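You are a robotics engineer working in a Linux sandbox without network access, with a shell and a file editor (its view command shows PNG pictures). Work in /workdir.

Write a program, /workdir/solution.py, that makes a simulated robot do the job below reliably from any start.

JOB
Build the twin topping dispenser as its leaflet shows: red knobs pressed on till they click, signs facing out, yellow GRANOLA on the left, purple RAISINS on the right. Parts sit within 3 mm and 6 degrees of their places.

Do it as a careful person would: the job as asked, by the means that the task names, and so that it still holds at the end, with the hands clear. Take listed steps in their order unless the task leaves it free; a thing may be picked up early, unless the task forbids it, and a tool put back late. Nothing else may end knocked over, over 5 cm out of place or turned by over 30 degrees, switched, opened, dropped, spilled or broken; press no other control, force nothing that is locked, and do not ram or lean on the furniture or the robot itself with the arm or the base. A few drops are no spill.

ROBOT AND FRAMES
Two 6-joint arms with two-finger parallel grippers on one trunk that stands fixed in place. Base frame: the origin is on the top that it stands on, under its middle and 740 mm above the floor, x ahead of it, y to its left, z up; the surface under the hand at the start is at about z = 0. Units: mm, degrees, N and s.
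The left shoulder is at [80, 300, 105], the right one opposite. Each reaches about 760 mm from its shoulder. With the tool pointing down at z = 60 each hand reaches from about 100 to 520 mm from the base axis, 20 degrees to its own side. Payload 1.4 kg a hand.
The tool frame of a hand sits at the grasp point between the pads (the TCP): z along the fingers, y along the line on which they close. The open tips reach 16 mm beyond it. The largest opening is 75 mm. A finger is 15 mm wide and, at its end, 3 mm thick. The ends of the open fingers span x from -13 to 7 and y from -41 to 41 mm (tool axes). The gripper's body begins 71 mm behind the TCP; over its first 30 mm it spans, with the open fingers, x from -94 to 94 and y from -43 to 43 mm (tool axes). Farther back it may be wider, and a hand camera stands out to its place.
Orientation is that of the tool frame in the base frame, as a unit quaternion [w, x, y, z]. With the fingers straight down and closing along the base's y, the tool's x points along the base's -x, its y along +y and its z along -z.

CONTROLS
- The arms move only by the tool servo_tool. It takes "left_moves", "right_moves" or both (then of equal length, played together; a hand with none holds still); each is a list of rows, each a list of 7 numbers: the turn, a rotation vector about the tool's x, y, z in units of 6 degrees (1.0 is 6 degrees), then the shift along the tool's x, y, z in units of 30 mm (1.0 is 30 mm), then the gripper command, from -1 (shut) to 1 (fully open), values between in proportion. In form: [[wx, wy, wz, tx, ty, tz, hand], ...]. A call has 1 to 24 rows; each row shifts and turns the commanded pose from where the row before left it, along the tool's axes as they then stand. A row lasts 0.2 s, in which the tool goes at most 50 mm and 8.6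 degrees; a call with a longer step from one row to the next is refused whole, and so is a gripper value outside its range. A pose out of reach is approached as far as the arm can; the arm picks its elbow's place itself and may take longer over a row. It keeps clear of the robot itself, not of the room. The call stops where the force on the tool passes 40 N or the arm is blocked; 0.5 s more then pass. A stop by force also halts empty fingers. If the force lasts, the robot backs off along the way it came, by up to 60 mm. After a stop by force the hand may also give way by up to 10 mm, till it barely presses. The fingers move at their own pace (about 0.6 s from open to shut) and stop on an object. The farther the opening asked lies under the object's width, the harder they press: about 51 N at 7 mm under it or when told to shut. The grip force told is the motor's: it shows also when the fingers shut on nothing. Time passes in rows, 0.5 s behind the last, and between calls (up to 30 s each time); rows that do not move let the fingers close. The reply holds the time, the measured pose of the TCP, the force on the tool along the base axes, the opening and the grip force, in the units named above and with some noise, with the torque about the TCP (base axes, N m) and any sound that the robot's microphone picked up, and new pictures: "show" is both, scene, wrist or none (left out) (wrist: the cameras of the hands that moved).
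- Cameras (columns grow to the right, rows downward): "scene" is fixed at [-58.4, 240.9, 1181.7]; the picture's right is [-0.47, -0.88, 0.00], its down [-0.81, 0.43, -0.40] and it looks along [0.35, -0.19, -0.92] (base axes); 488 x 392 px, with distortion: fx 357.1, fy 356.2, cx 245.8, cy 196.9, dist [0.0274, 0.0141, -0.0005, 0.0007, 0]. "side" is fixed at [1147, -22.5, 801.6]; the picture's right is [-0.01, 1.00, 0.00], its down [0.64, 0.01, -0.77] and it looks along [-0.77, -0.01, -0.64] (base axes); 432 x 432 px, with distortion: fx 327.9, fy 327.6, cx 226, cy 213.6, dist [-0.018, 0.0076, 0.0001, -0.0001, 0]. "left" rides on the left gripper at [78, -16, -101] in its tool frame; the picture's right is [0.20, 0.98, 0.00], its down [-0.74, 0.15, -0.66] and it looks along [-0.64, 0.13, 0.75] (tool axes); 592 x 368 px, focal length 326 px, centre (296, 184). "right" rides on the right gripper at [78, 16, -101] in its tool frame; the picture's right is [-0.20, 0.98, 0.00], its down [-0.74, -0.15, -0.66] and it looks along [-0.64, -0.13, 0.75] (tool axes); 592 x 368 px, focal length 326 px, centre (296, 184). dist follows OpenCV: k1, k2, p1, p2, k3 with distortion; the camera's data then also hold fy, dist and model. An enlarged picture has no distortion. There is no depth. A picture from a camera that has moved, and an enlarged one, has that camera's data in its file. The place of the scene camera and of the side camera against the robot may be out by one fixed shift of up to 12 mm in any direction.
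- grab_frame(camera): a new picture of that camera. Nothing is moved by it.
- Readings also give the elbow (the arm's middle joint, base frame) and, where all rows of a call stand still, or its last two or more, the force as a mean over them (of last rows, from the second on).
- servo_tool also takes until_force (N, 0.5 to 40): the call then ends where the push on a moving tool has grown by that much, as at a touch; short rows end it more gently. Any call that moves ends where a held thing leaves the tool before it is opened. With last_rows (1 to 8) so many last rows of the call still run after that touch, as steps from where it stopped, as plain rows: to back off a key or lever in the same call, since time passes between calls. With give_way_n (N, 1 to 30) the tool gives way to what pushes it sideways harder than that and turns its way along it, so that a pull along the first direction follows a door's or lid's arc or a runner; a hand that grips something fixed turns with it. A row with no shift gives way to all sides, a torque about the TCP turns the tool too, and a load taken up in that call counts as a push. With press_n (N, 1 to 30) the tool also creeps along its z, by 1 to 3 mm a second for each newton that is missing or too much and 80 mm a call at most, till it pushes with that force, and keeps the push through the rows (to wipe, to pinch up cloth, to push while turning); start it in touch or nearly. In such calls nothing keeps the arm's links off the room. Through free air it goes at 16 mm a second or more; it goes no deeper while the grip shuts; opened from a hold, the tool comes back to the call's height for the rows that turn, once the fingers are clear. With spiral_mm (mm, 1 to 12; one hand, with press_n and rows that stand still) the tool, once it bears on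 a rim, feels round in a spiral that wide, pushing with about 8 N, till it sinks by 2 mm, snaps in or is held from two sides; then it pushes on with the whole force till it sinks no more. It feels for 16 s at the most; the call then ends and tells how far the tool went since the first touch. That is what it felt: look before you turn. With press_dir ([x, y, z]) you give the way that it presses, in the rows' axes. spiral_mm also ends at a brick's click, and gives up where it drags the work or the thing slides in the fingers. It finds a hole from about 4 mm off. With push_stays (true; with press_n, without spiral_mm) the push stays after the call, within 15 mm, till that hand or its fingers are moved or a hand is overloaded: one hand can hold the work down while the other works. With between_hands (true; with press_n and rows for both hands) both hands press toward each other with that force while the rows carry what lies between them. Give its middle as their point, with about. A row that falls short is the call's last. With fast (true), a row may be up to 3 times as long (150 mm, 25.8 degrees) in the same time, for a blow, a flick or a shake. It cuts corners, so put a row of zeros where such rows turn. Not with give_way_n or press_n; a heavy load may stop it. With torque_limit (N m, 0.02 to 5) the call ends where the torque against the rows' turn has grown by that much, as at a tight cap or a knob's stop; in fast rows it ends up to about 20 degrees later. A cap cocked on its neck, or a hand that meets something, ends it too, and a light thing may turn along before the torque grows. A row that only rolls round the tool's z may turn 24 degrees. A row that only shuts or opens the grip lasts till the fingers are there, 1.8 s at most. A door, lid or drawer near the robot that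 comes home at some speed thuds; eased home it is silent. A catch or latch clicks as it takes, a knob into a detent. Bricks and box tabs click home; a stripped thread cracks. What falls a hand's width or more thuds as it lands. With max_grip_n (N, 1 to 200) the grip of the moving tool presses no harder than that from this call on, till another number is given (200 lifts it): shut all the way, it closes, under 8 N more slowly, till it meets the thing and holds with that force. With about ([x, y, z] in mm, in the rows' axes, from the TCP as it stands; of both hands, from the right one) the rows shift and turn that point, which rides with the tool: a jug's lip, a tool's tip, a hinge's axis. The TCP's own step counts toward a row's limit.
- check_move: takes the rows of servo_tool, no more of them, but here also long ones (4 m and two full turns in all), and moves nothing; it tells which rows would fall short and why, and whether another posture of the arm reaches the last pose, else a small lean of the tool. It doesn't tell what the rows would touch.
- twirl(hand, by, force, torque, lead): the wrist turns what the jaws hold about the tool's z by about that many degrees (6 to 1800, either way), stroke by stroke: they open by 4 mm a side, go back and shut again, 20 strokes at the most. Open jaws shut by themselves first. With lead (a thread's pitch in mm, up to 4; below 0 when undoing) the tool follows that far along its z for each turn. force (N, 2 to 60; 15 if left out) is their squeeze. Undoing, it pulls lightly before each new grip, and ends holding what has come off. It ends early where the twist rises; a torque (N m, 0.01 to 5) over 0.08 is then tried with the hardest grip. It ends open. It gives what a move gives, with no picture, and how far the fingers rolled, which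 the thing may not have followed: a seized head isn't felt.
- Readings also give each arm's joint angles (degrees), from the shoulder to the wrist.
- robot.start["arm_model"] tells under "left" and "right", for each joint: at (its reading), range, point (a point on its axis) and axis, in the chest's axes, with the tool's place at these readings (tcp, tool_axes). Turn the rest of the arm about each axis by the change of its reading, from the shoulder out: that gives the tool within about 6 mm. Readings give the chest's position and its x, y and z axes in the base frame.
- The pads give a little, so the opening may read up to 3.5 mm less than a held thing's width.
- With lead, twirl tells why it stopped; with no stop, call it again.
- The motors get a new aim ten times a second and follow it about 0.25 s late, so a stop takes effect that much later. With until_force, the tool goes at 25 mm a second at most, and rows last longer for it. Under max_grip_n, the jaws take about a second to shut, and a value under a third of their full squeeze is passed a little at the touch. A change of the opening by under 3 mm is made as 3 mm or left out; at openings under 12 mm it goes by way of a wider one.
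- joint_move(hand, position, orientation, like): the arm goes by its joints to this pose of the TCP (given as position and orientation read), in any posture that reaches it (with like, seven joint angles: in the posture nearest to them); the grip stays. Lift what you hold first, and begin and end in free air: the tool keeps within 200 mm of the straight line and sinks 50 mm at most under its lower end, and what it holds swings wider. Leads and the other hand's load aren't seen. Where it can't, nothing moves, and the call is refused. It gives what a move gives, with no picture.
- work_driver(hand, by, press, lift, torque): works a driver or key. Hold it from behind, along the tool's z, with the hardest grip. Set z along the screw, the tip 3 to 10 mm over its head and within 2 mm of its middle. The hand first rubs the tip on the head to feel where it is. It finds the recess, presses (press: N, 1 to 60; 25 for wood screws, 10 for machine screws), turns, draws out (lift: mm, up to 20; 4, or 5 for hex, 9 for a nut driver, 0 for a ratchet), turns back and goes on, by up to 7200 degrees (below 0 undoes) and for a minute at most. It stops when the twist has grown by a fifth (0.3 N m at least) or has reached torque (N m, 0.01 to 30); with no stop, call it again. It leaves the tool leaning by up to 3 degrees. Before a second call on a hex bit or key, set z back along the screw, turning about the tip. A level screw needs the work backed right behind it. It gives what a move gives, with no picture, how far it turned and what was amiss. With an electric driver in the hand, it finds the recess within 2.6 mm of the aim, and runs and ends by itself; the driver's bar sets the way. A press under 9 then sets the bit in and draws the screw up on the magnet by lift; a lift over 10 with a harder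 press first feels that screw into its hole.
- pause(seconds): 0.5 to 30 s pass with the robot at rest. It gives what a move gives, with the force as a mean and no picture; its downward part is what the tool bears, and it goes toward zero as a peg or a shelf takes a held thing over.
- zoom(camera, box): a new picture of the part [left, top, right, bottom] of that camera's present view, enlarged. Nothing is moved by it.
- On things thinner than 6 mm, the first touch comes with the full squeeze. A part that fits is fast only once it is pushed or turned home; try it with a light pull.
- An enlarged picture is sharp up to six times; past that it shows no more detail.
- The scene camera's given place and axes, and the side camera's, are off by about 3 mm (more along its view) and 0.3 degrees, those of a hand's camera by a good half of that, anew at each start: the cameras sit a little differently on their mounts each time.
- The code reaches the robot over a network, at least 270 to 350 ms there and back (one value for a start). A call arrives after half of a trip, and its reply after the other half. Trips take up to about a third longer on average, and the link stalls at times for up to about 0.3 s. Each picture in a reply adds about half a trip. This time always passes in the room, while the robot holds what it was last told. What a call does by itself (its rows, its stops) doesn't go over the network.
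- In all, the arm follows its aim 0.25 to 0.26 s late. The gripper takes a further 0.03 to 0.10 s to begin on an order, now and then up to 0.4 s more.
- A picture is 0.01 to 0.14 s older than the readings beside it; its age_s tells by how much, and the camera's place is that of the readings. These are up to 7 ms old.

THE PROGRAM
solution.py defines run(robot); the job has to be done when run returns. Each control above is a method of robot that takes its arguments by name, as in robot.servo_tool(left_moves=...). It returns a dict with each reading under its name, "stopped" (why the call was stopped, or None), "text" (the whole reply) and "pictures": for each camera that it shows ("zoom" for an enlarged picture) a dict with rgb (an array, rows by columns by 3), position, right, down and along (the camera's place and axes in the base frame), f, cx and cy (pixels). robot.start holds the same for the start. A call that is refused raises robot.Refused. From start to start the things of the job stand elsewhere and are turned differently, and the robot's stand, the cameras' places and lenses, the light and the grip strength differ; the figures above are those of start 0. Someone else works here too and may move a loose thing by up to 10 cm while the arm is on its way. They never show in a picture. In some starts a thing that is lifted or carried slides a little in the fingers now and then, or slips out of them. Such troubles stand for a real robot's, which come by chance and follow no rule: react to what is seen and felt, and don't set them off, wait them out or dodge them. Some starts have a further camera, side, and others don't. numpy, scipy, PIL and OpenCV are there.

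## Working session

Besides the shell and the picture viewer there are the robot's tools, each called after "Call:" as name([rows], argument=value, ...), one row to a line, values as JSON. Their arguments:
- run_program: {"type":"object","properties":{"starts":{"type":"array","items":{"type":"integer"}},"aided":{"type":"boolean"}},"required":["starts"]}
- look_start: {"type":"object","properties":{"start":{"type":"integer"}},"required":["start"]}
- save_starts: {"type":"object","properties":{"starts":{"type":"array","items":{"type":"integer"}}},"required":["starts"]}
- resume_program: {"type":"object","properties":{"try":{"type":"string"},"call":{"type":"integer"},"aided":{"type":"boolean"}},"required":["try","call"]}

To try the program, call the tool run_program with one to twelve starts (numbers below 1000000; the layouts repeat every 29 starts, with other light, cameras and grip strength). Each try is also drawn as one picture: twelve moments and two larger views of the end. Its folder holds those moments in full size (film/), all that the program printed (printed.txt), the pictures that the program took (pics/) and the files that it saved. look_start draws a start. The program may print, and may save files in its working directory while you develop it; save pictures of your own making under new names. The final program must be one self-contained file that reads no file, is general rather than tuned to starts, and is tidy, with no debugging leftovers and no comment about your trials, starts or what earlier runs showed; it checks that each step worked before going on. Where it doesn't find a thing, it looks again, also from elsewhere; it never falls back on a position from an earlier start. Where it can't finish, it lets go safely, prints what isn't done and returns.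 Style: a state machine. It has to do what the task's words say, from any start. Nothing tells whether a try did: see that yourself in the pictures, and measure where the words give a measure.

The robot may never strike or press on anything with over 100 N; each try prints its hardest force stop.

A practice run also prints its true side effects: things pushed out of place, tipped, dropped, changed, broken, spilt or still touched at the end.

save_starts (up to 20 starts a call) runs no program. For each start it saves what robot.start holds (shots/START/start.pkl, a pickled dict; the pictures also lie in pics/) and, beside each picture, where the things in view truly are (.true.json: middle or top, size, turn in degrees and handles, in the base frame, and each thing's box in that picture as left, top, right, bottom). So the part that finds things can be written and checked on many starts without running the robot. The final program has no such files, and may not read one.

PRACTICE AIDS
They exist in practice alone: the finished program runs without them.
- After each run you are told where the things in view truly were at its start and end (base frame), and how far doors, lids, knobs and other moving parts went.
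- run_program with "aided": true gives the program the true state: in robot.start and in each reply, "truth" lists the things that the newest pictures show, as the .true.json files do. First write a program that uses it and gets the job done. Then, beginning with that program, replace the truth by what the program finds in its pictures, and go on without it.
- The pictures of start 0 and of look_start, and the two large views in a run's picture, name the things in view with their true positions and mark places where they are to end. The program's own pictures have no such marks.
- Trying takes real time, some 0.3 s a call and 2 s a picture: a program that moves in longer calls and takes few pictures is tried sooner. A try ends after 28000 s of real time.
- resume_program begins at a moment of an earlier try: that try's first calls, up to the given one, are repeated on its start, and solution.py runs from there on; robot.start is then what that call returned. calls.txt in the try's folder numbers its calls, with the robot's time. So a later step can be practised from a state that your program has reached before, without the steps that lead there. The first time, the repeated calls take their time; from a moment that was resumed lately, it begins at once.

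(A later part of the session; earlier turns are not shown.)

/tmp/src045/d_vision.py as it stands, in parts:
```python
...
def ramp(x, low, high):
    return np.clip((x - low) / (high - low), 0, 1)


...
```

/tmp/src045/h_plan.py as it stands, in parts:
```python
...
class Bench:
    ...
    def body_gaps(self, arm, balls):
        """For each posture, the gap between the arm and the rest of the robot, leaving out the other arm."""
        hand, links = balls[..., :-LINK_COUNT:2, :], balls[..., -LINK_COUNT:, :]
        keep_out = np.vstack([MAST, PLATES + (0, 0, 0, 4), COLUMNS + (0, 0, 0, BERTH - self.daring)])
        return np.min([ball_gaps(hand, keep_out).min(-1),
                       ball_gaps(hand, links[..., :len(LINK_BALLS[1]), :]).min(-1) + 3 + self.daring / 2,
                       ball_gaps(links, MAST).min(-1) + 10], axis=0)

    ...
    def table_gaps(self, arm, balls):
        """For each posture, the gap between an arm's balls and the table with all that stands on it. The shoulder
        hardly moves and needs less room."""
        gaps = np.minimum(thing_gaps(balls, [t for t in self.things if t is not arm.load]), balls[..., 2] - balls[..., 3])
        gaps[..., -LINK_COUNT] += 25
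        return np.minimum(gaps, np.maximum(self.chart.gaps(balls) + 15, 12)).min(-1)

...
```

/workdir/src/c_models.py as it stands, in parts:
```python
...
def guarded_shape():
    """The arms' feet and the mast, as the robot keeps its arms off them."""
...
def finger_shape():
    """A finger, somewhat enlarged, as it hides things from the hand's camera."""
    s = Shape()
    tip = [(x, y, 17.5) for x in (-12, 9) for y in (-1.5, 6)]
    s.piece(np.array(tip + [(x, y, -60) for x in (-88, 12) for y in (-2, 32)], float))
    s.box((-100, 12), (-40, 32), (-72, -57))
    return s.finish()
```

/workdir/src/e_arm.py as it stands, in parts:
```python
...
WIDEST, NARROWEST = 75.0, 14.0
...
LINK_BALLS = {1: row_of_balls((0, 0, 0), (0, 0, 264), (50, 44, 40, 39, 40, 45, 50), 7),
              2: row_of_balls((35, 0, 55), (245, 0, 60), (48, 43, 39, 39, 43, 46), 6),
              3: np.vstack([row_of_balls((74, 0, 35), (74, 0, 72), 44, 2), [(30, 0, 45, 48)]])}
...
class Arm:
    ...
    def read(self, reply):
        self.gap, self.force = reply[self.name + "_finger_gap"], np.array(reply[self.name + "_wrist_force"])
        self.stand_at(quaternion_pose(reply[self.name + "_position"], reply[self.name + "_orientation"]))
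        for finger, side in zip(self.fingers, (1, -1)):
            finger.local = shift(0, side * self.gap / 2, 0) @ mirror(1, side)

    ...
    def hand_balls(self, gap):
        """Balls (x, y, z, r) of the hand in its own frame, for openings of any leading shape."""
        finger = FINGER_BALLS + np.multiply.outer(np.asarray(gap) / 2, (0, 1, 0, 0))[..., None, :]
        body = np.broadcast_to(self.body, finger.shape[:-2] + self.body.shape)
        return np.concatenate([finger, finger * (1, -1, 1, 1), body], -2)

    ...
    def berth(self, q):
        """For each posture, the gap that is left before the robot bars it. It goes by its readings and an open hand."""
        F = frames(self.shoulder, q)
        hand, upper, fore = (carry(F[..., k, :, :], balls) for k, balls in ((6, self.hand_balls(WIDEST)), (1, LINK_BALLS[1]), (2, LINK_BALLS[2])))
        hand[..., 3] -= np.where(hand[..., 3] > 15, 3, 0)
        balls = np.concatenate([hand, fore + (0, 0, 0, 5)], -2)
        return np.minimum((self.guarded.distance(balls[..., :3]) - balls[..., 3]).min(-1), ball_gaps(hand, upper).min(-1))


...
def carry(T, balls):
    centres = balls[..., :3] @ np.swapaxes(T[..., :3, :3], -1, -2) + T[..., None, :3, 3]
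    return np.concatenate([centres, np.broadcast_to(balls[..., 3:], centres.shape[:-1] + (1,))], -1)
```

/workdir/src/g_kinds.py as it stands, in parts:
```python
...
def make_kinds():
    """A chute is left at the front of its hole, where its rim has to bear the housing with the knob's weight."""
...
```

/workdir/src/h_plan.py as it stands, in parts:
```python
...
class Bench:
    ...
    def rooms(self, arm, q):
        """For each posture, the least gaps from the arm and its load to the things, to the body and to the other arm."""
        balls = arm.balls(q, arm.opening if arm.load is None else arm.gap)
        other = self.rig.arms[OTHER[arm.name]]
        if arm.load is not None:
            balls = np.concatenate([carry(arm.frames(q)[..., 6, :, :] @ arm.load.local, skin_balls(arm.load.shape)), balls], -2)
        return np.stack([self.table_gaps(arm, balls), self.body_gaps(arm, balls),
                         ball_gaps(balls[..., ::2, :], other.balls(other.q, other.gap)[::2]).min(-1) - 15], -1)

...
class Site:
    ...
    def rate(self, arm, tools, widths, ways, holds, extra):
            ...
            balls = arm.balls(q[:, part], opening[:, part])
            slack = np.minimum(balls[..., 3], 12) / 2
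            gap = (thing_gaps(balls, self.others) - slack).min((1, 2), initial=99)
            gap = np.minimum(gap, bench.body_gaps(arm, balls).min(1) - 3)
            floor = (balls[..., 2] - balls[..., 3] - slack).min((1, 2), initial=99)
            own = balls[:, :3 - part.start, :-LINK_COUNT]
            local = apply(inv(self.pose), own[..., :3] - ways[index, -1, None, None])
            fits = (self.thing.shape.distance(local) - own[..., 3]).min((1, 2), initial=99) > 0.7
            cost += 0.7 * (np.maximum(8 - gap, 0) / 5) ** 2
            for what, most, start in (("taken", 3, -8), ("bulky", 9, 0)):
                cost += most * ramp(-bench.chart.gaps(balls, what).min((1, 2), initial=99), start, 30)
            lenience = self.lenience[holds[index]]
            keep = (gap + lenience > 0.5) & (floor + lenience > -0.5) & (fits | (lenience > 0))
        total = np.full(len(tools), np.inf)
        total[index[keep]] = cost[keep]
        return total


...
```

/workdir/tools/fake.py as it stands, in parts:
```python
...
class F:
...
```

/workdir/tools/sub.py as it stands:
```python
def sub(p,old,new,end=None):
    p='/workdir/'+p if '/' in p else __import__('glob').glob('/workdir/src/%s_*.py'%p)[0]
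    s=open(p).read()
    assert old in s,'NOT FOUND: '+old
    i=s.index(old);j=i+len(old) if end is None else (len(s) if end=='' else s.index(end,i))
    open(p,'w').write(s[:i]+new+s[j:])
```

```bash
cd /workdir && ls tools && cat tools/mk.sh tools/build.sh && cat tools/fake.py && cat tools/harness.py 2>/dev/null | head -220
```

```text
all29.sh
armdata.pkl
bd.py
build.sh
c1.py
conf.txt
dev.py
dims.json
fake.py
fall.py
fn.sh
harness.py
ld.py
lib.py
lk.py
mk.sh
mont.py
pano.py
pv.py
sm.sh
sub.py
sum.sh
t1.py
t2.py
t3.py
t4.py
t5.py
t6.py
t7.py
t8.py
t9.py
tl.sh
truth.pkl
w1.py
w2.py
w3.py
w4.py
x1.py
x2.py
x3.py
x4.py
x5.py
x6.py
x7.py
#!/bin/bash
# dev build: tools/mk.sh "conf dict" [experiment.py]
cd /workdir; echo "${1:-{\}}" > tools/conf.txt; cat src/[a-y]_*.py tools/dev.py tools/harness.py $2 > solution.py; python -m py_compile solution.py
#!/bin/bash
cat "$@" > /workdir/solution.py
# fake.py "layouts" [skip kinds...] : run the state machine on an ideal robot with perfect sight
exec(open('/workdir/tools/lib.py').read())
import traceback
from scipy.spatial.transform import Rotation as Rot
_K=make_kinds();make_kinds=lambda:_K
FRICTION=FRICTION*.01
for _k in _K.values(): _k.weight=0
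SH=np.array(eval(os.environ.get('SH','0,0')+',0'),float)
VERB=os.environ.get('V');HZ=[]
class Fake:
    class Refused(Exception): pass
    def __init__(s,n):
        s.start=start_of(n);s.t=0;s.T={h:quaternion_pose(s.start[h+'_position'],s.start[h+'_orientation']) for h in SIDE};s.gap={h:75. for h in SIDE}
    def reply(s,text=''):
        r=dict(text=text,stopped=None)
        for h in SIDE:
            x,y,z,w=Rot.from_matrix(s.T[h][:3,:3]).as_quat();r.update({h+'_position':s.T[h][:3,3].copy(),h+'_orientation':[w,x,y,z],h+'_finger_gap':s.gap[h],h+'_wrist_force':[0,0,0]})
        return r
    def check_move(s,**k):
        for rows in k.values(): assert len(rows)<=24 and np.isfinite(rows).all()
        return s.reply()
    def servo_tool(s,**k):
        for h in SIDE:
            rows=k.get(h+'_moves')
            if rows:
                assert len(rows)<=24 and np.isfinite(rows).all()
                for r in rows:
                    assert norm(r[:3])*6<=8.6 and norm(r[3:6])*30<=50 and abs(r[6])<=1
                    s.T[h]=s.T[h]@untwist(np.r_[np.multiply(r[:3],6),np.multiply(r[3:6],30)])
                    a=s.job.rig.arms[h]
                    if a.load: HZ.append((a.load.kind.name,apply(s.T[h]@a.load.local,a.load.shape.skin)[:,2].min()))
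                a=s.job.rig.arms[h];s.gap[h]=(rows[-1][6]+1)*37.5
                if s.gap[h]==0 and (a.load or s.job.state.__name__=='grasp'): s.gap[h]=max(s.job.move.width-1,2.)
                n=len(rows)
        s.t+=n*.2+.9
        return s.reply('heard: snap' if s.job.state.__name__=='press' else '')
class F:
    def evidence(s,t): return 99
Sight.look=lambda s,*a,**k:F()
Sight.lettering=lambda s,v,t:(-1,20)
Sight.reconsider=lambda s,v,t:setattr(t,'fell',False);Sight.convinces=lambda s,t:True;Rig.view=lambda *a:None
def survey(job):
    b=job.bench
    for arm in job.arms:
        goal=outward(arm,ASIDE if arm.load is None else HOME)
        if norm(arm.goal-goal)>1: job.travel(arm,goal)
    if not b.things:
        for k,T in truth_poses(TR[job.n]): job.sight.add(b.kinds[k],moved(T,SH))
        y=(b.all('cover')[0].pose[1,3]+b.all('cover')[1].pose[1,3])/2;job.sight.add(b.kinds['leaflet'],flat(558,y,-90))
        ys=[t.middle[1] for t in b.things];c=b.chart;g=np.moveaxis(np.indices(c.SIZE),0,-1)*c.CELL+c.LOW
        c.cells=np.uint8(np.where((g[...,0]<760)&(g[...,0]>-60)&(g[...,1]>min(ys)-110)&(g[...,1]<max(ys)+110),1,2));c.measure()
        while 'knob' in job.sight.missing():
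            t=Thing(b.kinds['knob'],np.eye(4));sp=min(b.free_spots(t),key=lambda p:norm(p-(200,min(ys)+150)));job.sight.add(t.kind,flat(*sp,0))
        for t in b.things: t.proven=True
        for arm in job.arms: job.travel(arm,outward(arm,HOME))
    for t in b.lost[:]: job.sight.add(t.kind,flat(*t.pose[:2,3],yaw_of(t.pose))@t.kind.rests[0]);t.proven=True
    if job.carrier: return job.carry if job.fumbles<3 else job.lay_aside
    return job.choose
Job.survey=survey
_print=print;out=[]
def print(*a):
    t=' '.join(map(str,a))
    if not re.match(r'\w+ \d: \[|lettering',t): out.append('<'+t+'>')
_note=Job.note
def note(s,e):
    if not isinstance(e,Setback): _print(traceback.format_exc()[-700:]);raise SystemExit
    _note(s,e)
Job.note=note
def simulate(n):
    r=Fake(n);job=r.job=Job(r);job.n=n;job.sight.views=[None];t0=time.process_time();out.clear()
    while job.state:
        name=job.state.__name__;m=job.move
        if VERB: _print(name,m and (m.thing.kind.name,m.arm.name,job.station,round(m.cost,1)))
        if name in('release','leave_knob','set_down','shove'): out.append(dict(release='',leave_knob='' if job.hold else 'U',set_down='R',shove='P')[name]+m.thing.kind.name[:3]+m.arm.name[0].upper()+'%.0f'%m.cost)
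        if name=='recover': pickle.dump(([(t.kind.name,t.pose,t.station) for t in job.bench.things]),open('/tmp/fake%d.pkl'%n,'wb'))
        job.step()
    z=np.array([v for k,v in HZ]);zz=' '.join('%s%d'%(k[:2],max(v for kk,v in HZ if kk==k)) for k in dict(HZ));HZ.clear()
    _print(n,'rows',len(z),[int((z>h).sum()) for h in (150,250,350,450)],zz)
    _print(n,'t%d cpu%d'%(r.t,time.process_time()-t0),' '.join(k for k,_ in itertools.groupby(out))[:900],flush=True)
if __name__=='__main__':
    STEPS=tuple(s for s in STEPS if s[0] not in sys.argv[2:])
    for n in eval(sys.argv[1]): simulate(n)

# ---- development harness: logging, overlays, state pickles, resume
import io,os,sys,traceback
_LOG=open('log.txt','w',buffering=1);_T=[0.,0]
def log(*a): _LOG.write('%6.1f c%d '%tuple(_T)+' '.join(x if isinstance(x,str) else np.array2string(np.asarray(x,float),precision=1,suppress_small=True,floatmode='fixed') for x in a)+'\n')
_print=print
def print(*a): log('PRINT',' '.join(map(str,a)))
_call=Rig.call
class TimeUp(BaseException): pass
_reply=[None];_truth=[]
_lim=[1800.,time.time(),None]
def _call2(s,control,**k):
    if _lim[2] is None: _lim[2]=_T[0] if _T[0] else s.robot.start['t']
    if _T[0]-_lim[2]>_lim[0] or time.time()-_lim[1]>1.6*_lim[0]+200: raise TimeUp()
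    r=_call(s,control,**k);_T[0]=r.get('t',_T[0]);_T[1]+=1;_reply[0]=r
    if r.get('truth'): _truth.append(r['truth']);del _truth[:-60]
    if r.get('stopped'): log('STOP',r['stopped'])
    if control=='servo_tool' and 'out of reach' in r['text'] or control=='check_move' and 'fall short: row' in r['text']: log('TEXT',' | '.join(l for l in r['text'].split('\n') if 'reach' in l or 'short' in l)[:400])
    for w in('heard','slid','slip'):
        for l in r['text'].split('\n'):
            if w in l and not l.startswith('stopped'): log('HEARD',l[:200]);break
    if control=='servo_tool':
        for h,a in s.arms.items():
            if h+'_moves' in k: _last[h]=len(k[h+'_moves'])
    return r
_last={};Rig.call=_call2
def _lag(a):
    g=a.reading_at(a.goal);return np.r_[rotvec(g@inv(a.reading)),g[:3,3]-a.reading[:3,3]]
_moves=[];_play=Rig.play
def _play2(s,paths,**k):
    q0={a:a.q for a in paths};r=_play(s,paths,**k)
    for a,p in paths.items(): _moves.append((a.name,len(p),q0[a],a.goal,a.q,inverse(inv(a.shoulder)@a.aim),a.heading,a.trim,_lag(a),a.stray(),a.load is not None,_job[0].state.__name__ if _job[0] else ''))
    for a,p in paths.items(): log('   mv',a.name[0],'n%d'%len(p),'lag',_lag(a),'F',a.force,'gap %.1f'%a.gap)
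    return r
Rig.play=_play2
_study=Sight.study;_n=[0];_job=[None]
def _study2(s,views,suspect=None):
    names=_keep(s,views,suspect)
    t0=time.process_time();L=suspect.local if suspect else None
    fit,ch=_study(s,views,suspect)
    if ch is not None: log("  CHANGE",twist(ch))
    log('  look%d'%_n[0],'+'.join(names[id(v.camera)][:2] for v in views),'%.1fs'%(time.process_time()-t0),*(['d',twist(inv(L)@suspect.local),'*%d/%.2f'%(fit.seen[suspect],fit.support[suspect])] if suspect else []),' '.join('%s %d/%.2f'%(t.kind.name[:3],fit.seen[t],fit.support[t]) for t in fit.things if fit.seen[t]>25 and t is not suspect and (fit.support[t]<.36 or t.kind.name=='stand')))
    return fit,ch
Sight.study=_study2
_pan=Rig.panorama
def _pan2(s,*a):
    v=_pan(s,*a)
    if not os.path.exists('pano.pkl') and _T[1]<30: pickle.dump(dict(pic=png(dict(rgb=v.rgb,f=v.f,cx=v.centre[0]+.5,cy=v.centre[1]+.5)),start=dict(s.robot.start),q={h:a.q for h,a in s.arms.items()}),open('pano.pkl','wb'))
    return v
Rig.panorama=_pan2
_note=Job.note
def _note2(s,e):
    if not isinstance(e,Setback): log('CRASH',traceback.format_exc()[-900:]);_conf['crashes']=_conf.get('crashes',0)+1
    if _conf.get('crashes',0)>2: raise TimeUp()
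    _note(s,e)
Job.note=_note2
_miss=Job.miss
def _miss2(s,o):
    m=_miss(s,o);t=s.move.thing;P=t.kind.twin(s.place(o),t.pose);R=s.bench.stand.pose[:3,:3]
    log('  miss',o,'%.2f'%m,np.r_[rotvec(t.pose@inv(P))@R,(t.pose-P)[:3,3]@R],true_rel(s,t) if _truth else '');return m
Job.miss=_miss2
def true_of(thing,back=4,within=40):
    for ts in _truth[::-1][:back]:
        c=[t for t in ts if TRUE_KIND.get(t['name'])==thing.kind.name and norm(t['centre']-thing.middle)<within]
        if c: return min(c,key=lambda t:norm(t['centre']-thing.middle))
def true_rel(job,thing):
    b=job.bench.base_of(thing.kind,job.station) or job.bench.stand;t,B=true_of(thing),true_of(b,20)
    if not t or not B: return 'T?'
    R=job.bench.stand.pose[:3,:3];d=((t['centre']-np.array(B['centre']))-(thing.middle-b.middle))@R
    return 'Terr %s tilt %s/%s yaw %.0f/%.0f'%(d.round(1),t['tilt'],B['tilt'],wrap(t['yaw']-yaw_of(thing.pose),90),wrap(B['yaw']-yaw_of(b.pose),90))
def true_seat(job,thing):
    t,S=true_of(thing),true_of(job.bench.stand,20)
    if not t or not S: return 'TRUE ?'
    T=flat(*S['centre'][:2],S['yaw']);N=T@shift(STATIONS[job.station if thing.station is None else thing.station],0,0)@thing.kind.seat
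    return 'TRUE %s yaw %.0f tilt %.0f'%(((t['centre']-apply(N,thing.shape.middle))@T[:3,:3]).round(1),wrap(t['yaw']-S['yaw'],90),t['tilt'])
_judge=Job.judge
def _judge2(s,thing):
    S=s.bench.seat(thing.kind,thing.station);log('PRINT',thing.kind.name,'%d:'%thing.station,twist(inv(S)@thing.kind.twin(thing.pose,S)),true_seat(s,thing) if _truth else '')
    return _judge(s,thing)
Job.judge=_judge2
_accept=Sight.accept
def _accept2(s,fit):
    new=[t for t in fit.things if not t.proven and fit.seen[t]>10]
    if new: log('  proof',' '.join('%s%s %d/%.2f'%(t.kind.name[:3],'' if not _truth or t.kind.name in('rack','leaflet') or true_of(t,60,15) else '?',fit.seen[t],fit.support[t]) for t in new))
    return _accept(s,fit)
Sight.accept=_accept2
_add=Sight.add
def _add2(s,kind,pose):
    _add(s,kind,pose);t=s.bench.things[-1];log('  ADD',kind.name,t.middle,'%.2f'%_worth.get(pose.tobytes(),0),'' if not _truth or kind.name in('rack','leaflet','knob') or true_of(t,60,25) else 'PHANTOM?')
Sight.add=_add2
_au=Sight.audit
def _au2(s,v,t):
    p=t.pose;_au(s,v,t)
    if apart(p,t.pose)[1]>45 or apart(p,t.pose)[0]>45: log('PRINT TURNED',t.kind.name,t.middle,t.votes-t.votes[0])
Sight.audit=_au2
_fs=Sight.follow_stand
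def _fs2(s,fit):
    p=[t.pose for t in s.bench.all('stand')];r=_fs(s,fit)
    if r is not fit: log('  FOLLOW','%.2f>%.2f'%(fit.support[s.bench.stand],r.support[s.bench.stand]),apart(p[0],s.bench.stand.pose))
    return r
Sight.follow_stand=_fs2
_cc=Sight.cross_check
def _cc2(s,v,t):
    p=t.middle;r=_cc(s,v,t)
    if r: log('  CROSS',t.kind.name,t.middle-p)
    return r
Sight.cross_check=_cc2
_rate=Sight.rate;_worth={}
def _rate2(s,*a):
    m=_rate(s,*a);_worth[m.pose.tobytes()]=m.worth
    _rated.append((m,len(a)>5));del _rated[:-60]
    return m
Sight.rate=_rate2;_rated=[]
def _keep(s,views,suspect):
    _n[0]+=1;names={id(c):n for n,c in s.rig.cameras.items()}
    data=[(names[id(v.camera)],cv2.imencode('.jpg',v.rgb,[1,97,cv2.IMWRITE_JPEG_SAMPLING_FACTOR,cv2.IMWRITE_JPEG_SAMPLING_FACTOR_444])[1],v.f,v.centre+.5) for v in views]
    _job[0].looked=(data,suspect);save_job(_job[0],'look%03d.pkl'%_n[0]);_job[0].looked=None
    return names
def _tr(t):
    c=true_of(t,6,60);return 'TRUE %s yaw %s tilt %s'%(c['centre'],c['yaw'],c['tilt']) if c else 'TRUE?'
_propped=Sight.propped
def _propped2(s,views,kind,poses,but=None):
    _keep(s,views,but);t0=time.process_time();r=_propped(s,views,kind,poses,but)
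    log('  PROPPED look%d'%_n[0],kind.name,'%.1fs'%(time.process_time()-t0),*['%.2f/%.0f %s'%(w,e,apply(p,kind.shape.middle).round()) for w,e,p in sorted(r,key=lambda x:-x[1])[:3]]);return r
Sight.propped=_propped2
_recon=Sight.reconsider
def _recon2(s,t,arm):
    del _rated[:];_recon(s,t,arm)
    log('  RECON',t.kind.name,t.middle,'yaw %.0f tilt %.0f'%(yaw_of(t.pose),np.degrees(np.arccos(np.clip(t.pose[2,2],-1,1)))),'flat %.0f'%max(m.weight for m,f in _rated if not f),_tr(t))
Sight.reconsider=_recon2
_conv=Sight.convinces
def _conv2(s,t,f):
    del _rated[:];r=_conv(s,t,f);log('  CONVINCES',t.kind.name,str(r),'%.2f'%_rated[-1][0].worth if _rated else 'edges');return r
Sight.convinces=_conv2
_forget=Sight.forget
def _forget2(s,t): log('  FORGET',t.kind.name,t.middle);_forget(s,t)
Sight.forget=_forget2
_letter=Sight.lettering
def _letter2(s,view,sign):
    r=_letter(s,view,sign);t=true_of(sign)
    log('  LETTER',str(r),'yaw %.0f true %s'%(yaw_of(sign.pose),t and t['yaw']));return r
Sight.lettering=_letter2
def save_job(job,path):
    class P(pickle.Pickler):
        def persistent_id(s,o):
            if o is job.rig.robot: return 'robot'
            if isinstance(o,Site): return 'N' if path.startswith('look') else None
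            if isinstance(o,Kind): return 'K'+o.name
            if isinstance(o,Shape): return 'S'+next((n for n,k in job.bench.kinds.items() if k.shape is o),'')
            if isinstance(o,type) and o.__name__ in globals() and globals()[o.__name__] is o: return 'C'+o.__name__
            if o is job.bench.chart.distances: return 'N'
            if o is job.bench.chart.cells:
                if _chart[0] is not o: _chart[:]=o,os.path.abspath('chart%d.npz'%_T[1]);np.savez_compressed(_chart[1],cells=o)
                return 'H'+_chart[1]
    job.sight.views,vs=[],job.sight.views;job.sight.overview,ov=None,job.sight.overview
    old=job.state;job.state=old.__name__ if old else None;tr=job.__dict__.pop('trouble',None)
    with open(path,'wb') as f: P(f).dump(job.__dict__ and (job,_T[1]))
    job.state=old;job.trouble=tr;job.sight.views=vs;job.sight.overview=ov
_chart=[None,None];_KF=[]
def load_job(robot,path):
    if not _KF: _KF.extend((make_kinds(),finger_shape()))
    K,F=_KF;ch=[]
    class U(pickle.Unpickler):
        def persistent_load(s,i):
            if i=='robot': return robot
            if i=='N': return None
            if i[0]=='H': ch.append(i[1:]);return None
            return K[i[1:]] if i[0]=='K' else globals()[i[1:]] if i[0]=='C' else K[i[1:]].shape if i[1:] else F
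    job,n=U(open(path,'rb')).load();job.state=getattr(job,job.state) if job.state else None;_T[1]=n
    for k,v in dict(tugs=0,weight=0,presses=0,misreads=0,hold=None,mishaps=0,fumbles=0,blind_spots=[],reviews=0,snaps=np.inf).items(): job.__dict__.setdefault(k,v)
    job.rig.__dict__.setdefault('snaps',0);job.sight.views=[];job.sight.overview=None;job.sight.__dict__.setdefault('phantoms',[])
    for t in job.bench.things+job.bench.lost: t.__dict__.setdefault('proven',True);t.__dict__.setdefault('votes',0);t.__dict__.setdefault('handled',True);t.__dict__.setdefault('looks',t.kind.looks);t.__dict__.setdefault('fell',False);t.__dict__.setdefault('tumbled',False);t.__dict__.setdefault('stuck',False);t.__dict__.setdefault('fast',False);t.__dict__.setdefault('passed',False);t.__dict__.setdefault('unread',t.kind.name in SIGNS)
    for a in job.rig.arms.values(): a.__dict__.setdefault('adrift',False)
    job.bench.__dict__.setdefault('daring',0)
    if not isinstance(job.bench.chart,Chart): job.bench.chart=Chart(job.rig.cameras['scene'])
    if ch:
        z=np.load(ch[0]);c=job.bench.chart
        if 'cells' in z: c.cells=z['cells'];_chart[:]=c.cells,ch[0]
        else:
            v=View(dict(rgb=np.zeros((8,8,3),np.uint8),f=float(z['f']),cx=z['c'][0]+.5,cy=z['c'][1]+.5),job.rig.cameras['scene'])
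            grid=np.dstack([np.moveaxis(np.indices(c.SIZE),0,-1)*c.CELL+c.LOW,np.zeros(c.SIZE)]);c.cells=cv2.remap(np.uint8(np.where(z['d']>0,1,2)),np.float32(v.project(grid)[0]),None,cv2.INTER_NEAREST,borderValue=2)
            for a in job.rig.arms.values(): a.trim=np.zeros(6)
        c.measure()
    return job
def _reduce(self,protocol): return _new,(type(self),),self.__dict__
def _new(c): return c.__new__(c)
def report(job):
    b=job.bench
    if not b.all('stand'): return
    for t in b.things:
        if t.station is not None:
            N=b.stand.pose@shift(STATIONS[t.station],0,0)@t.kind.seat;P=t.kind.twin(t.pose,N)
            log('END',t.kind.name,str(t.station),(P[:3,3]-N[:3,3])@b.stand.pose[:3,:3],'%.1f'%apart(P,N)[1])
def drive(job,until=lambda:False):
    while job.state and not until():
        m=job.move;name=job.state.__name__
        log('==',name,*([m.thing.kind.name,m.arm.name,'st %s'%job.station,'relay' if m.target.station is None else '','cost %.1f w %.0f'%(m.cost,m.width),m.way[0],m.way[-1]] if m and name not in('choose','survey','finish','search','read_signs','review','confirm') else []),'cpu %.0f'%time.process_time())
        if name in('choose','line_up','carry','release','brace','press','insert'): save_job(job,'job%d.pkl'%_T[1])
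        if name=='choose' and job.open_seats() and job.open_seats()[0][0]==_conf.get('stop'): break
        job.step()
        if time.time()-_lim[1]>1.6*_lim[0]+200: raise TimeUp()
def truth(*names):
    for t in _reply[0].get('truth') or []:
        if any(n in t['name'] for n in names): log('TRUTH',t['name'],t['centre'],'yaw %s tilt %s'%(t['yaw'],t['tilt']),*[k+str(v) for k,v in t.items() if k not in('name','centre','yaw','tilt','size','box','foot_top_z')])
def snap(job,name,cam,points=None):
    cv2.imwrite(name+'.png',job.rig.view(cam,points).rgb[...,::-1])
_conf={}
def run(robot):
    _conf.update(eval(open('/workdir/tools/conf.txt').read()));conf=_conf
    resume=conf.get('resume') if robot.start['t']>0 else None
    if isinstance(resume,list): resume=min(resume,key=lambda p:abs(p[0]-robot.start['t']))[1]
    globals()['STEPS']=tuple(s for s in STEPS if s[0] not in conf.get('skip',()))
    if robot.start.get('truth'): _truth.append(robot.start['truth'])
    job=load_job(robot,resume) if resume else Job(robot)
    _job[0]=job;_lim[:]=conf.get('tmax',1800),time.time(),robot.start['t'];_T[0]=robot.start['t'];_reply[0]=robot.start
    try:
        if 'experiment' in globals(): experiment(job)
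        else: drive(job)
    except TimeUp:
        log('TIMEUP');_print('TIMEUP')
```

```bash
cd /workdir && cat > /tmp/e1.py <<'EOF'
exec(open('/workdir/tools/sub.py').read())
sub('e',"""        hand, upper, fore = (carry(F[..., k, :, :], balls) for k, balls in ((6, self.hand_balls(WIDEST)), (1, LINK_BALLS[1]), (2, LINK_BALLS[2])))
""","""        hand = carry(F[..., 6, :, :], self.hand_balls(WIDEST))
        upper, fore = (carry(F[..., k, :, :], LINK_BALLS[k]) for k in (1, 2))
""")
sub('h',"""        return np.stack([self.table_gaps(arm, balls), self.body_gaps(arm, balls),
""","""        return np.stack([self.table_gaps(arm, balls), np.minimum(self.body_gaps(arm, balls), arm.berth(q) + 10),
""")
sub('h',"""            cost += 0.7 * (np.maximum(8 - gap, 0) / 5) ** 2
""","""            berth = arm.berth(q[:, part]).min(1)
            cost += 0.7 * (np.maximum(8 - gap, 0) / 5) ** 2 + 7 * ramp(-berth, -12, 6)
""")
sub('h',"""            keep = (gap + lenience > 0.5) & (floor + lenience > -0.5) & (fits | (lenience > 0))
""","""            keep = (gap + lenience > 0.5) & (floor + lenience > -0.5) & (berth + lenience > -8) & (fits | (lenience > 0))
""")
sub('tools/harness.py',"for a in job.rig.arms.values(): a.__dict__.setdefault('adrift',False)","for a in job.rig.arms.values(): a.__dict__.setdefault('adrift',False);a.guarded=_KF[2]")
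sub('tools/harness.py',"if not _KF: _KF.extend((make_kinds(),finger_shape()))\n    K,F=_KF;ch=[]","if not _KF: _KF.extend((make_kinds(),finger_shape(),guarded_shape()))\n    K,F=_KF[:2];ch=[]")
EOF
python /tmp/e1.py && grep -n "def ramp" -A3 src/a_base.py && (timeout 560 python tools/fake.py "[0,1,5]" > /tmp/f1.txt 2>&1 & timeout 560 python tools/fake.py "[9,4]" > /tmp/f2.txt 2>&1; wait; cat /tmp/f1.txt /tmp/f2.txt)
```

```text
(no output)
```

```bash
cd /workdir && sed -n 1,400p src/j_job.py
```

```text
# ---------------------------------------------------------------- the job

ASIDE = np.array([135.0, 12, 35, 10, 0, 0])
HOME = np.array([60.0, -15, 68, 55, 0, 0])
CRAMPED, PATIENCE, MISHAPS = 14.0, 160, 16
LETTERED, BLOCKED, BUTTED, WIGGLE = 2.2, 7.0, 2.8, 2.2
WALLWARD = 2.5 * Y
SWAY = 7 * turns(Z, 8)[:, :2, 0]
PROBES = ((0, 0), (0, 0), (1.1, 0.6), (-1.1, -0.6), (-1.1, 1.1), (1.1, -1.1), (2, 0), (-2, 0), (0, 2), (0, -2))
SKEWS = (0, 0, 0, 0, 2.5, -2.5, 0, 0, 4, -4)


def outward(arm, q):
    return q * (SIDE[arm.name], 1, 1, 1, 1, 1)


class Job:
    """The state machine: each state does one step, checks it and gives the state that comes next."""

    def __init__(self, robot):
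        self.rig = Rig(robot)
        self.bench = Bench(self.rig)
        self.sight = Sight(self.bench)
        self.arms = list(self.rig.arms.values())
        self.state, self.move, self.station, self.hold = self.wake, None, None, None
        self.calibrated, self.stage, self.probes, self.most, self.idle, self.mishaps, self.fumbles = False, 0, 0, 0, 0, 0, 0
        self.blind_spots, self.reviews, self.misreads = [], 0, 0
        self.presses, self.tugs, self.weight, self.snaps = 0, 0, 0, np.inf

    def step(self):
        placed = sum(t.station is not None for t in self.bench.things) if self.state == self.choose else 0
        if placed > self.most:
            self.most, self.idle, self.mishaps = placed, 0, 0
            self.bench.taboo, self.bench.daring = [], 0
        self.idle += 1
        if self.idle > PATIENCE or self.mishaps > MISHAPS:
            self.state = self.give_up
        if self.snapped and self.state != self.recover:
            self.state = self.leave_knob
        try:
            self.state = self.state()
        except Exception as setback:
            self.note(setback)
            self.state = self.recover

    def note(self, setback):
        print(f"{self.state.__name__}: {setback}")
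        self.trouble, self.mishaps, self.fumbles = setback, self.mishaps + 1, self.fumbles + 1
        reaching = (self.approach, self.grasp, self.carry, self.set_down, self.line_up, self.insert, self.press, self.withdraw,
                    self.shove)
        if self.state in reaching and (self.mishaps > 2 or not isinstance(setback, Lost)):
            self.bench.taboo.append((self.move.arm, self.move.arm.goal))

    @property
    def carrier(self):
        return next((arm for arm in self.arms if arm.load is not None), None)

    @property
    def snapped(self):
        return bool(self.carrier) and self.carrier.load.kind.name == "knob" and (self.rig.snaps > self.snaps or self.tugs > 1)

    # -------- ways of moving

    def other(self, arm):
        return self.rig.arms[OTHER[arm.name]]

    def make_way(self, arm, postures):
        """Send the other arm home if it stands where this one has to go."""
        other = self.other(arm)
        balls = arm.balls(np.array(postures), WIDEST).reshape(-1, 4)
        for retreat in (HOME, ASIDE):
            if ball_gaps(balls, other.balls(other.q, other.gap)).min() < 55:
                self.travel(other, outward(other, retreat))

    def set_opening(self, arm, opening):
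        """Have the fingers go to an opening with the next move, leaving a tight spot first."""
        before, room = arm.opening, ROOMY
        for arm.opening in np.linspace(before, opening, 5)[1:]:
            room = min(room, self.bench.room(arm, arm.goal[None])[0])
        if opening != before and room < 8:
            arm.opening = before
            self.travel(arm, lifted(arm.goal, VIA_POSTURES[1], 1))
        arm.opening = float(opening)

    def route(self, arm, goal):
        try:
            return self.bench.route(arm, goal)
        except Setback:
            other = self.other(arm)
            self.rig.move({other: self.bench.route(other, outward(other, HOME))})
            return self.bench.route(arm, goal)

    def travel(self, arm, goal):
        self.rig.move({arm: self.route(arm, goal)})

    def posture(self, arm, tool):
        q = arm.solve(tool)
        if leeway(q) < 0:
            raise Setback(f"the {arm.name} arm doesn't reach")
        return q

    def arrive(self, arm, tool, check):
        """Travel to a pose, stopping a hand's width short of it to check that nothing has moved."""
        path = np.vstack([arm.goal, paced(arm, [arm.goal, *self.route(arm, self.posture(arm, tool))], 10)])
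        left = np.linalg.norm(arm.frames(path)[:, 6, :3, 3] - tool[:3, 3], axis=1)
        stop = max(np.flatnonzero(left > 110), default=0)
        if stop:
            self.rig.move({arm: path[1:stop + 1]})
            self.rig.settle(arm, 3, 1)
        before = {t: t.pose for t in self.bench.things if t is not arm.load}
        check()
        if any(apart(pose, t.pose)[0] > 8 or apart(pose, t.pose)[1] > 10 for t, pose in before.items()):
            return False
        self.rig.move({arm: path[stop + 1:]}, 18)
        return True

    def watch(self, arm, postures, points):
        """Let the other arm look at the points from across this arm's own line of sight."""
        other = self.other(arm)
        own_line = unit((arm.frames(postures[-1])[6] @ arm.camera.local)[:3, 3] - points.mean(0))
        q = self.bench.vantage(other, points, 220, 720,
                               lambda lines: -2 * (lines @ own_line) ** 2 - 1.5 * np.abs(lines[:, 2] - 0.35), postures)[1]
        if norm(q - other.goal) > 0.1:
            self.travel(other, q)
        self.make_way(arm, postures)

    def face(self, points, near, far, liking):
        """Bring the camera of whichever free arm does it best before the points. Gives that arm."""
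        options = [(*self.bench.vantage(arm, points, near, far, liking), arm) for arm in self.arms if arm.load is None]
        cost, q, arm = min(options, key=lambda option: option[0])
        if np.isfinite(cost):
            self.set_opening(arm, WIDEST)
            self.travel(arm, q)
        return arm

    # -------- finding the parts

    def wake(self):
        self.rig.move({arm: [lifted(arm.q, VIA_POSTURES[0], 1), outward(arm, HOME), outward(arm, ASIDE)] for arm in self.arms})
        return self.survey

    def survey(self):
        """With the arms out of the way, find the things that are new or no longer where they were. A part that
        fell is sought first, since it may cover others."""
        for arm in self.arms:
            goal = outward(arm, ASIDE if arm.load is None else HOME)
            if norm(arm.goal - goal) > 1:
                self.travel(arm, goal)
        points = table_points(40)
        view = self.sight.overview = self.rig.panorama("scene", np.vstack([points, points[points[:, 0] > 500] + 260 * Z]), 0.8)
        known = list(self.bench.things)
        if any(t.handled for t in self.bench.lost):
            self.sight.find(view)
        if known:
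            fit = self.sight.follow_stand(self.sight.fit([view]))
            fit.undo()
            for thing in known:
                least = 0.3 if thing.kind.holds or thing.kind.name == "stand" else PRESENT
                if thing.parent is None and fit.lacks(thing, 12, least * thing.kind.clarity):
                    self.sight.forget(thing)
        self.sight.find(view)
        self.sight.fit([view]).accept()
        self.sight.chart()
        hidden = points[~view.shows(points + 15 * Z) & (ball_gaps(np.c_[points, np.full(len(points), 25)], FURNITURE) > 0)]
        near = hidden[np.argsort(np.linalg.norm(hidden - (250, 0, 0), axis=1))]
        self.blind_spots = [t.middle * (1, 1, 0) for t in self.bench.lost] + list(near[:len(near) // 2]) + list(table_points(230))
        if self.carrier and not self.carrier.load.carried:
            self.carrier.load = None
        if not self.calibrated:
            return self.calibrate
        if self.carrier:
            return self.carry if self.carrier.load in self.bench.things and self.fumbles < 3 else self.lay_aside
        return self.choose

    def search(self):
        """Look for what is missing from close by: where it was, where the scene camera is blind, and then all over."""
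        if not self.blind_spots:
            self.sight.phantoms = []
            for thing in self.bench.lost:
                thing.handled = bool(thing.kind.holds)
            raise Setback(f"no {' and no '.join(self.sight.missing())} is to be seen")
        spot = self.blind_spots.pop(0)
        arm = self.face(spot + 45 * COMPASS + 15 * Z, 260, 480, lambda lines: 2 * lines[:, 2])
        view = self.rig.view(arm.name)
        self.sight.accept(self.sight.fit([view]))
        self.sight.find(view)
        self.sight.chart()
        spots = np.reshape(self.blind_spots, (-1, 3))
        seen = [k for k in unhidden(view, spots + 15 * Z, self.sight.hiders()) if norm(spots[k] - spot) < 130]
        self.blind_spots = list(np.delete(spots, seen, 0))
        return self.choose

    def confirm(self):
        """Look from close by at a thing that so far was only seen from afar. One that fell may be in its seat."""
        thing = next(t for t in self.bench.things if not t.proven)
        if thing.station is not None:
            return self.examine(thing, np.zeros(3))
        arm = self.face(apply(thing.pose, thing.shape.skin), 150 + thing.shape.radius, 320 + 2 * thing.shape.radius,
                        lambda lines: -2 * np.abs(lines[:, 2] - 0.7))
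        if thing.fell:
            self.sight.reconsider(thing, [self.rig.view(arm.name), *self.sight.far_views(thing, arm)])
        if not self.sight.convinces(thing, self.sight.look(thing, arm)):
            raise Lost(thing)
        thing.proven = True
        for station in range(2) if thing.handled else ():
            seat = self.bench.seat(thing.kind, station)
            if max(apart(seat, thing.kind.twin(thing.pose, seat))) < 15:
                thing.ride_on(self.bench.stand, thing.pose)
                if thing.kind.name != "knob" or thing.fast:
                    thing.station, thing.unread, thing.proven = station, False, False
        return self.choose

    def read_signs(self):
        """Tell the lettered face of each sign from the plain one, before the dispenser stands in the way."""
        sign = next(t for t in self.bench.things if t.unread)
        face = apply(sign.pose, np.array([(x, y, z) for x in (-18, 0, 18) for y in (-3, 3) for z in (16, 30)], float))
        arm = self.face(face, 130, 360, lambda lines: 8 * np.minimum(np.abs(lines @ sign.pose[:3, 1]), 0.65))
        self.sight.look(sign, arm)
        side, streaks = self.sight.lettering(arm.name, sign)
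        if streaks is None:
            self.misreads += 1
            if self.misreads < 4:
                return self.choose
            print(f"the {sign.kind.name} sign can't be read; it is taken to face as it was left, or else toward the robot")
            side, streaks = -1 if sign.handled else -np.sign(sign.pose[:3, 1] @ (X - Z)), np.inf
        if (streaks > LETTERED) == (side > 0):
            sign.pose = sign.pose @ HALF_TURN
        sign.unread, self.misreads = False, 0
        return self.choose

    def calibrate(self):
        """Each arm learns where its hand truly is by looking at the things from postures that differ widely."""
        for arm in self.arms:
            near = sorted(self.bench.things, key=lambda t: norm(t.middle - arm.shoulder[:3, 3] - 250 * X))[:8]
            point, done = np.mean([t.middle for t in near], axis=0), []
            postures, eyes = self.bench.viewpoints(arm, point, 300, 600)
            postures = postures[(eyes[:, 2] > 230) & (np.abs(postures[:, 0]) < 100)][:400]
            postures = postures[(self.bench.room(arm, postures) > 35) & (arm.balls(postures, WIDEST)[:, :-LINK_COUNT, 2].min(1) > 150)]
            for _ in range(8):
                spread = [np.linalg.norm(postures - q, axis=1) for q in done] or [-np.linalg.norm(postures - lifted(postures, VIA_POSTURES[0], 1) * (1, 1, 1, 1, 0, 0), axis=1)]
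                best = np.argmax(np.min(spread, axis=0))
                self.travel(arm, postures[best])
                view = self.rig.view(arm.name)
                fit = self.sight.fit([view])
                if sum(fit.support[t] * fit.seen[t] for t in fit.things) > 0.3 * sum(fit.seen.values()) + 20:
                    self.sight.accept(fit)
                    done.append(postures[best])
                    for thing in [t for t in fit.things if fit.seen[t] > 15]:
                        self.sight.audit([view], thing)
                    self.sight.find(view)
                else:
                    fit.undo()
                postures = np.delete(postures, best, 0)
                if len(done) == 4:
                    break
            self.travel(arm, outward(arm, HOME))
        for camera in self.rig.fixed:
            view = self.rig.view(camera, self.sight.middles() + 60 * Z)
            self.sight.fit([view]).accept()
        self.sight.chart()
        self.calibrated = True
        return self.choose

    # -------- bringing a part

    def open_seats(self):
        """The kinds and stations of the first step that isn't done."""
        for step in STEPS:
            seats = [(name, k) for k, name in enumerate(step) if not any(t.station == k for t in self.bench.all(name))]
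            if seats:
                return seats
        return []

    def choose(self):
        self.bench.busy, self.fumbles = np.zeros((0, 3)), 0
        for thing in self.bench.things if self.bench.all("stand") else []:
            if thing.station is not None and thing.kind.name in ("pan", *BASES) and not self.sits(thing):
                return self.plan_shove(thing) if thing.kind.name == "pan" else self.examine(thing, np.zeros(3))
        seats = self.open_seats()
        if not seats and "stand" not in self.sight.missing():
            return self.review
        needed = {"stand", *(name for name, _ in seats)} if not self.blind_spots else {*STOCK} - {"leaflet", "rack"}
        if needed & {*self.sight.missing()}:
            return self.search
        if not all(t.proven for t in self.bench.things):
            return self.confirm
        if any(t.unread for t in self.bench.things):
            return self.read_signs
        rescue = seats == [("hopper", 0), ("hopper", 1)] and plan_rescue(self.bench)
        if rescue:
            self.move, self.station = rescue, None
            return self.approach if self.permitted(taking=True) else self.choose
        moves = {(thing, station): plan_move(self.bench, thing, station)
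                 for name, station in seats for thing in self.bench.all(name) if thing.station is None}

        def total(pair, foresee=False):
            """The cost of this move and of the one that is then left, for which the first part may be in the way."""
            later = [(t, s) for t, s in moves if t is not pair[0] and s != pair[1]]
            with self.bench.supposing(*pair):
                costs = [(plan_move(self.bench, *other) if foresee else moves[other]).cost for other in later]
            return min(moves[pair].cost, 999) + 0.99 * min(costs + [99]) - 0.5 * pair[0].relays * (len(moves) > 1)

        totals = {}
        for pair in sorted(moves, key=total):
            if total(pair) < min(totals.values(), default=np.inf) - 2:
                totals[pair] = total(pair, foresee=True)
        thing, self.station = min(totals, key=totals.get)
        self.move = moves[thing, self.station]
        return self.begin(lambda: plan_move(self.bench, thing, self.station), self.approach, self.choose)

    def begin(self, plan, onward, again):
        """Go on with the planned move, or first with one that makes room for it. If there is none, the hands are let
        come nearer to the arms' own columns."""
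        thing = self.move.thing
        if self.move.cost > CRAMPED:
            clearing = plan_clearing(self.bench, plan, self.move.cost, thing, self.station)
            if clearing:
                self.move, self.station, onward = clearing, None, self.approach
        if not np.isfinite(self.move.cost) and self.bench.daring < BERTH - 4:
            self.bench.daring += 4
            return again
        if not np.isfinite(self.move.cost) and thing.parent is self.bench.stand:
            print(f"the {thing.kind.name} may not sit well, and no hand gets at it")
            thing.station, thing.stuck = self.station, True
            return again
        if not np.isfinite(self.move.cost):
            thing.proven, thing.fell = False, True
            raise Setback(f"no hand can bring the {thing.kind.name} to its place")
        return onward if self.permitted(onward == self.approach) else again

    def permitted(self, taking):
        move = self.move
        source = [moved(move.thing.pose, offset) @ move.hold for offset in LIFT[0, [0, -1]]]
        return self.allowed(self.way_tools(move.hold)) and (not taking or self.allowed(source))

    def way_tools(self, hold):
        return [self.place(offset) @ hold for offset in self.move.way]

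    def allowed(self, tools):
        """Ask the robot about poses of the hand, and about some around the last; what it refuses is shunned."""
        arm, margin = self.move.arm, max(6 - len(self.bench.taboo) // 2, 0)
        postures = arm.solve(np.array([*tools, *(moved(tools[-1], margin * step) for step in (X, Y, -X, -Y, -Z))]))
        reached = postures[leeway(postures) > -9]
        self.make_way(arm, reached)
        if len(self.bench.taboo) > 16 or self.rig.allows(arm, reached, spare(self.move.width)):
            return True
        self.bench.taboo.append((arm, postures[len(tools) - 1]))
        if len(self.bench.taboo) % 4 == 0:
            self.travel(arm, outward(arm, HOME))
        return False

    def approach(self):
        arm, thing = self.move.arm, self.move.thing
        tool = thing.pose @ self.move.hold
        self.make_way(arm, [self.posture(arm, tool)])
        self.set_opening(arm, spare(self.move.width))
        if not self.arrive(arm, stand_off(arm, tool), lambda: self.sight.look(thing, arm)):
            return self.choose
        self.rig.settle(arm, 2, 1)
        self.sight.look(thing, arm)
        way, angle = apart(tool, thing.pose @ self.move.hold)
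        return self.grasp if way < 10 and angle < 10 else self.choose

    def grasp(self):
        arm, thing, hold = self.move.arm, self.move.thing, self.move.hold
        tool, thing.handled = thing.pose @ hold, True
        self.rig.line(arm, moved(tool, 16 * backward(tool)))
        self.rig.line(arm, tool)
        self.rig.settle(arm, 1.0, 1)
        if arm.lag() > 5:
            raise Setback("the fingers met something")
        self.rig.settle(arm, 1.0, 1)
        self.rig.grip(arm, 0)
        miss = twist(shift(-PAD) @ inv(arm.hand.pose) @ thing.pose @ hold @ shift(PAD)) * (0, 1, 0, 1, 0, 1)
        gap = arm.gap
        if gap < 0.5 or not -4 < gap + 1.5 - self.move.width < 6.5:
            self.rig.grip(arm, spare(max(gap, self.move.width)))
            raise Setback(f"the fingers shut to {gap} mm")
        self.move.width = max(self.move.width, gap + 1.5)
        arm.load, lift = thing, LIFT[0, 0] if thing.parent is None else self.bench.stand.pose[:3, :3] @ thing.kind.ways[0, -3]
        thing.station, thing.stuck, thing.passed = None, False, False
        thing.ride_on(arm.hand, arm.hand.pose @ shift(PAD) @ untwist(miss) @ shift(-PAD) @ inv(hold))
        self.sight.unsettle(thing)
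        self.rig.line(arm, moved(tool, lift))
        return self.carry

    def check_load(self, afar=False):
        arm = self.carrier
        if abs(arm.gap + 1.5 - self.move.width) > 7:
            raise Lost(arm.load)
        before = arm.load.local
        self.sight.look(arm.load, arm, afar)
        if apart(before, arm.load.local)[1] > 60:
            raise Setback(f"the {arm.load.kind.name} is held the other way round")

    def place(self, offset):
        """Where the carried part is to be at an offset of its way."""
        site = self.move.target
```

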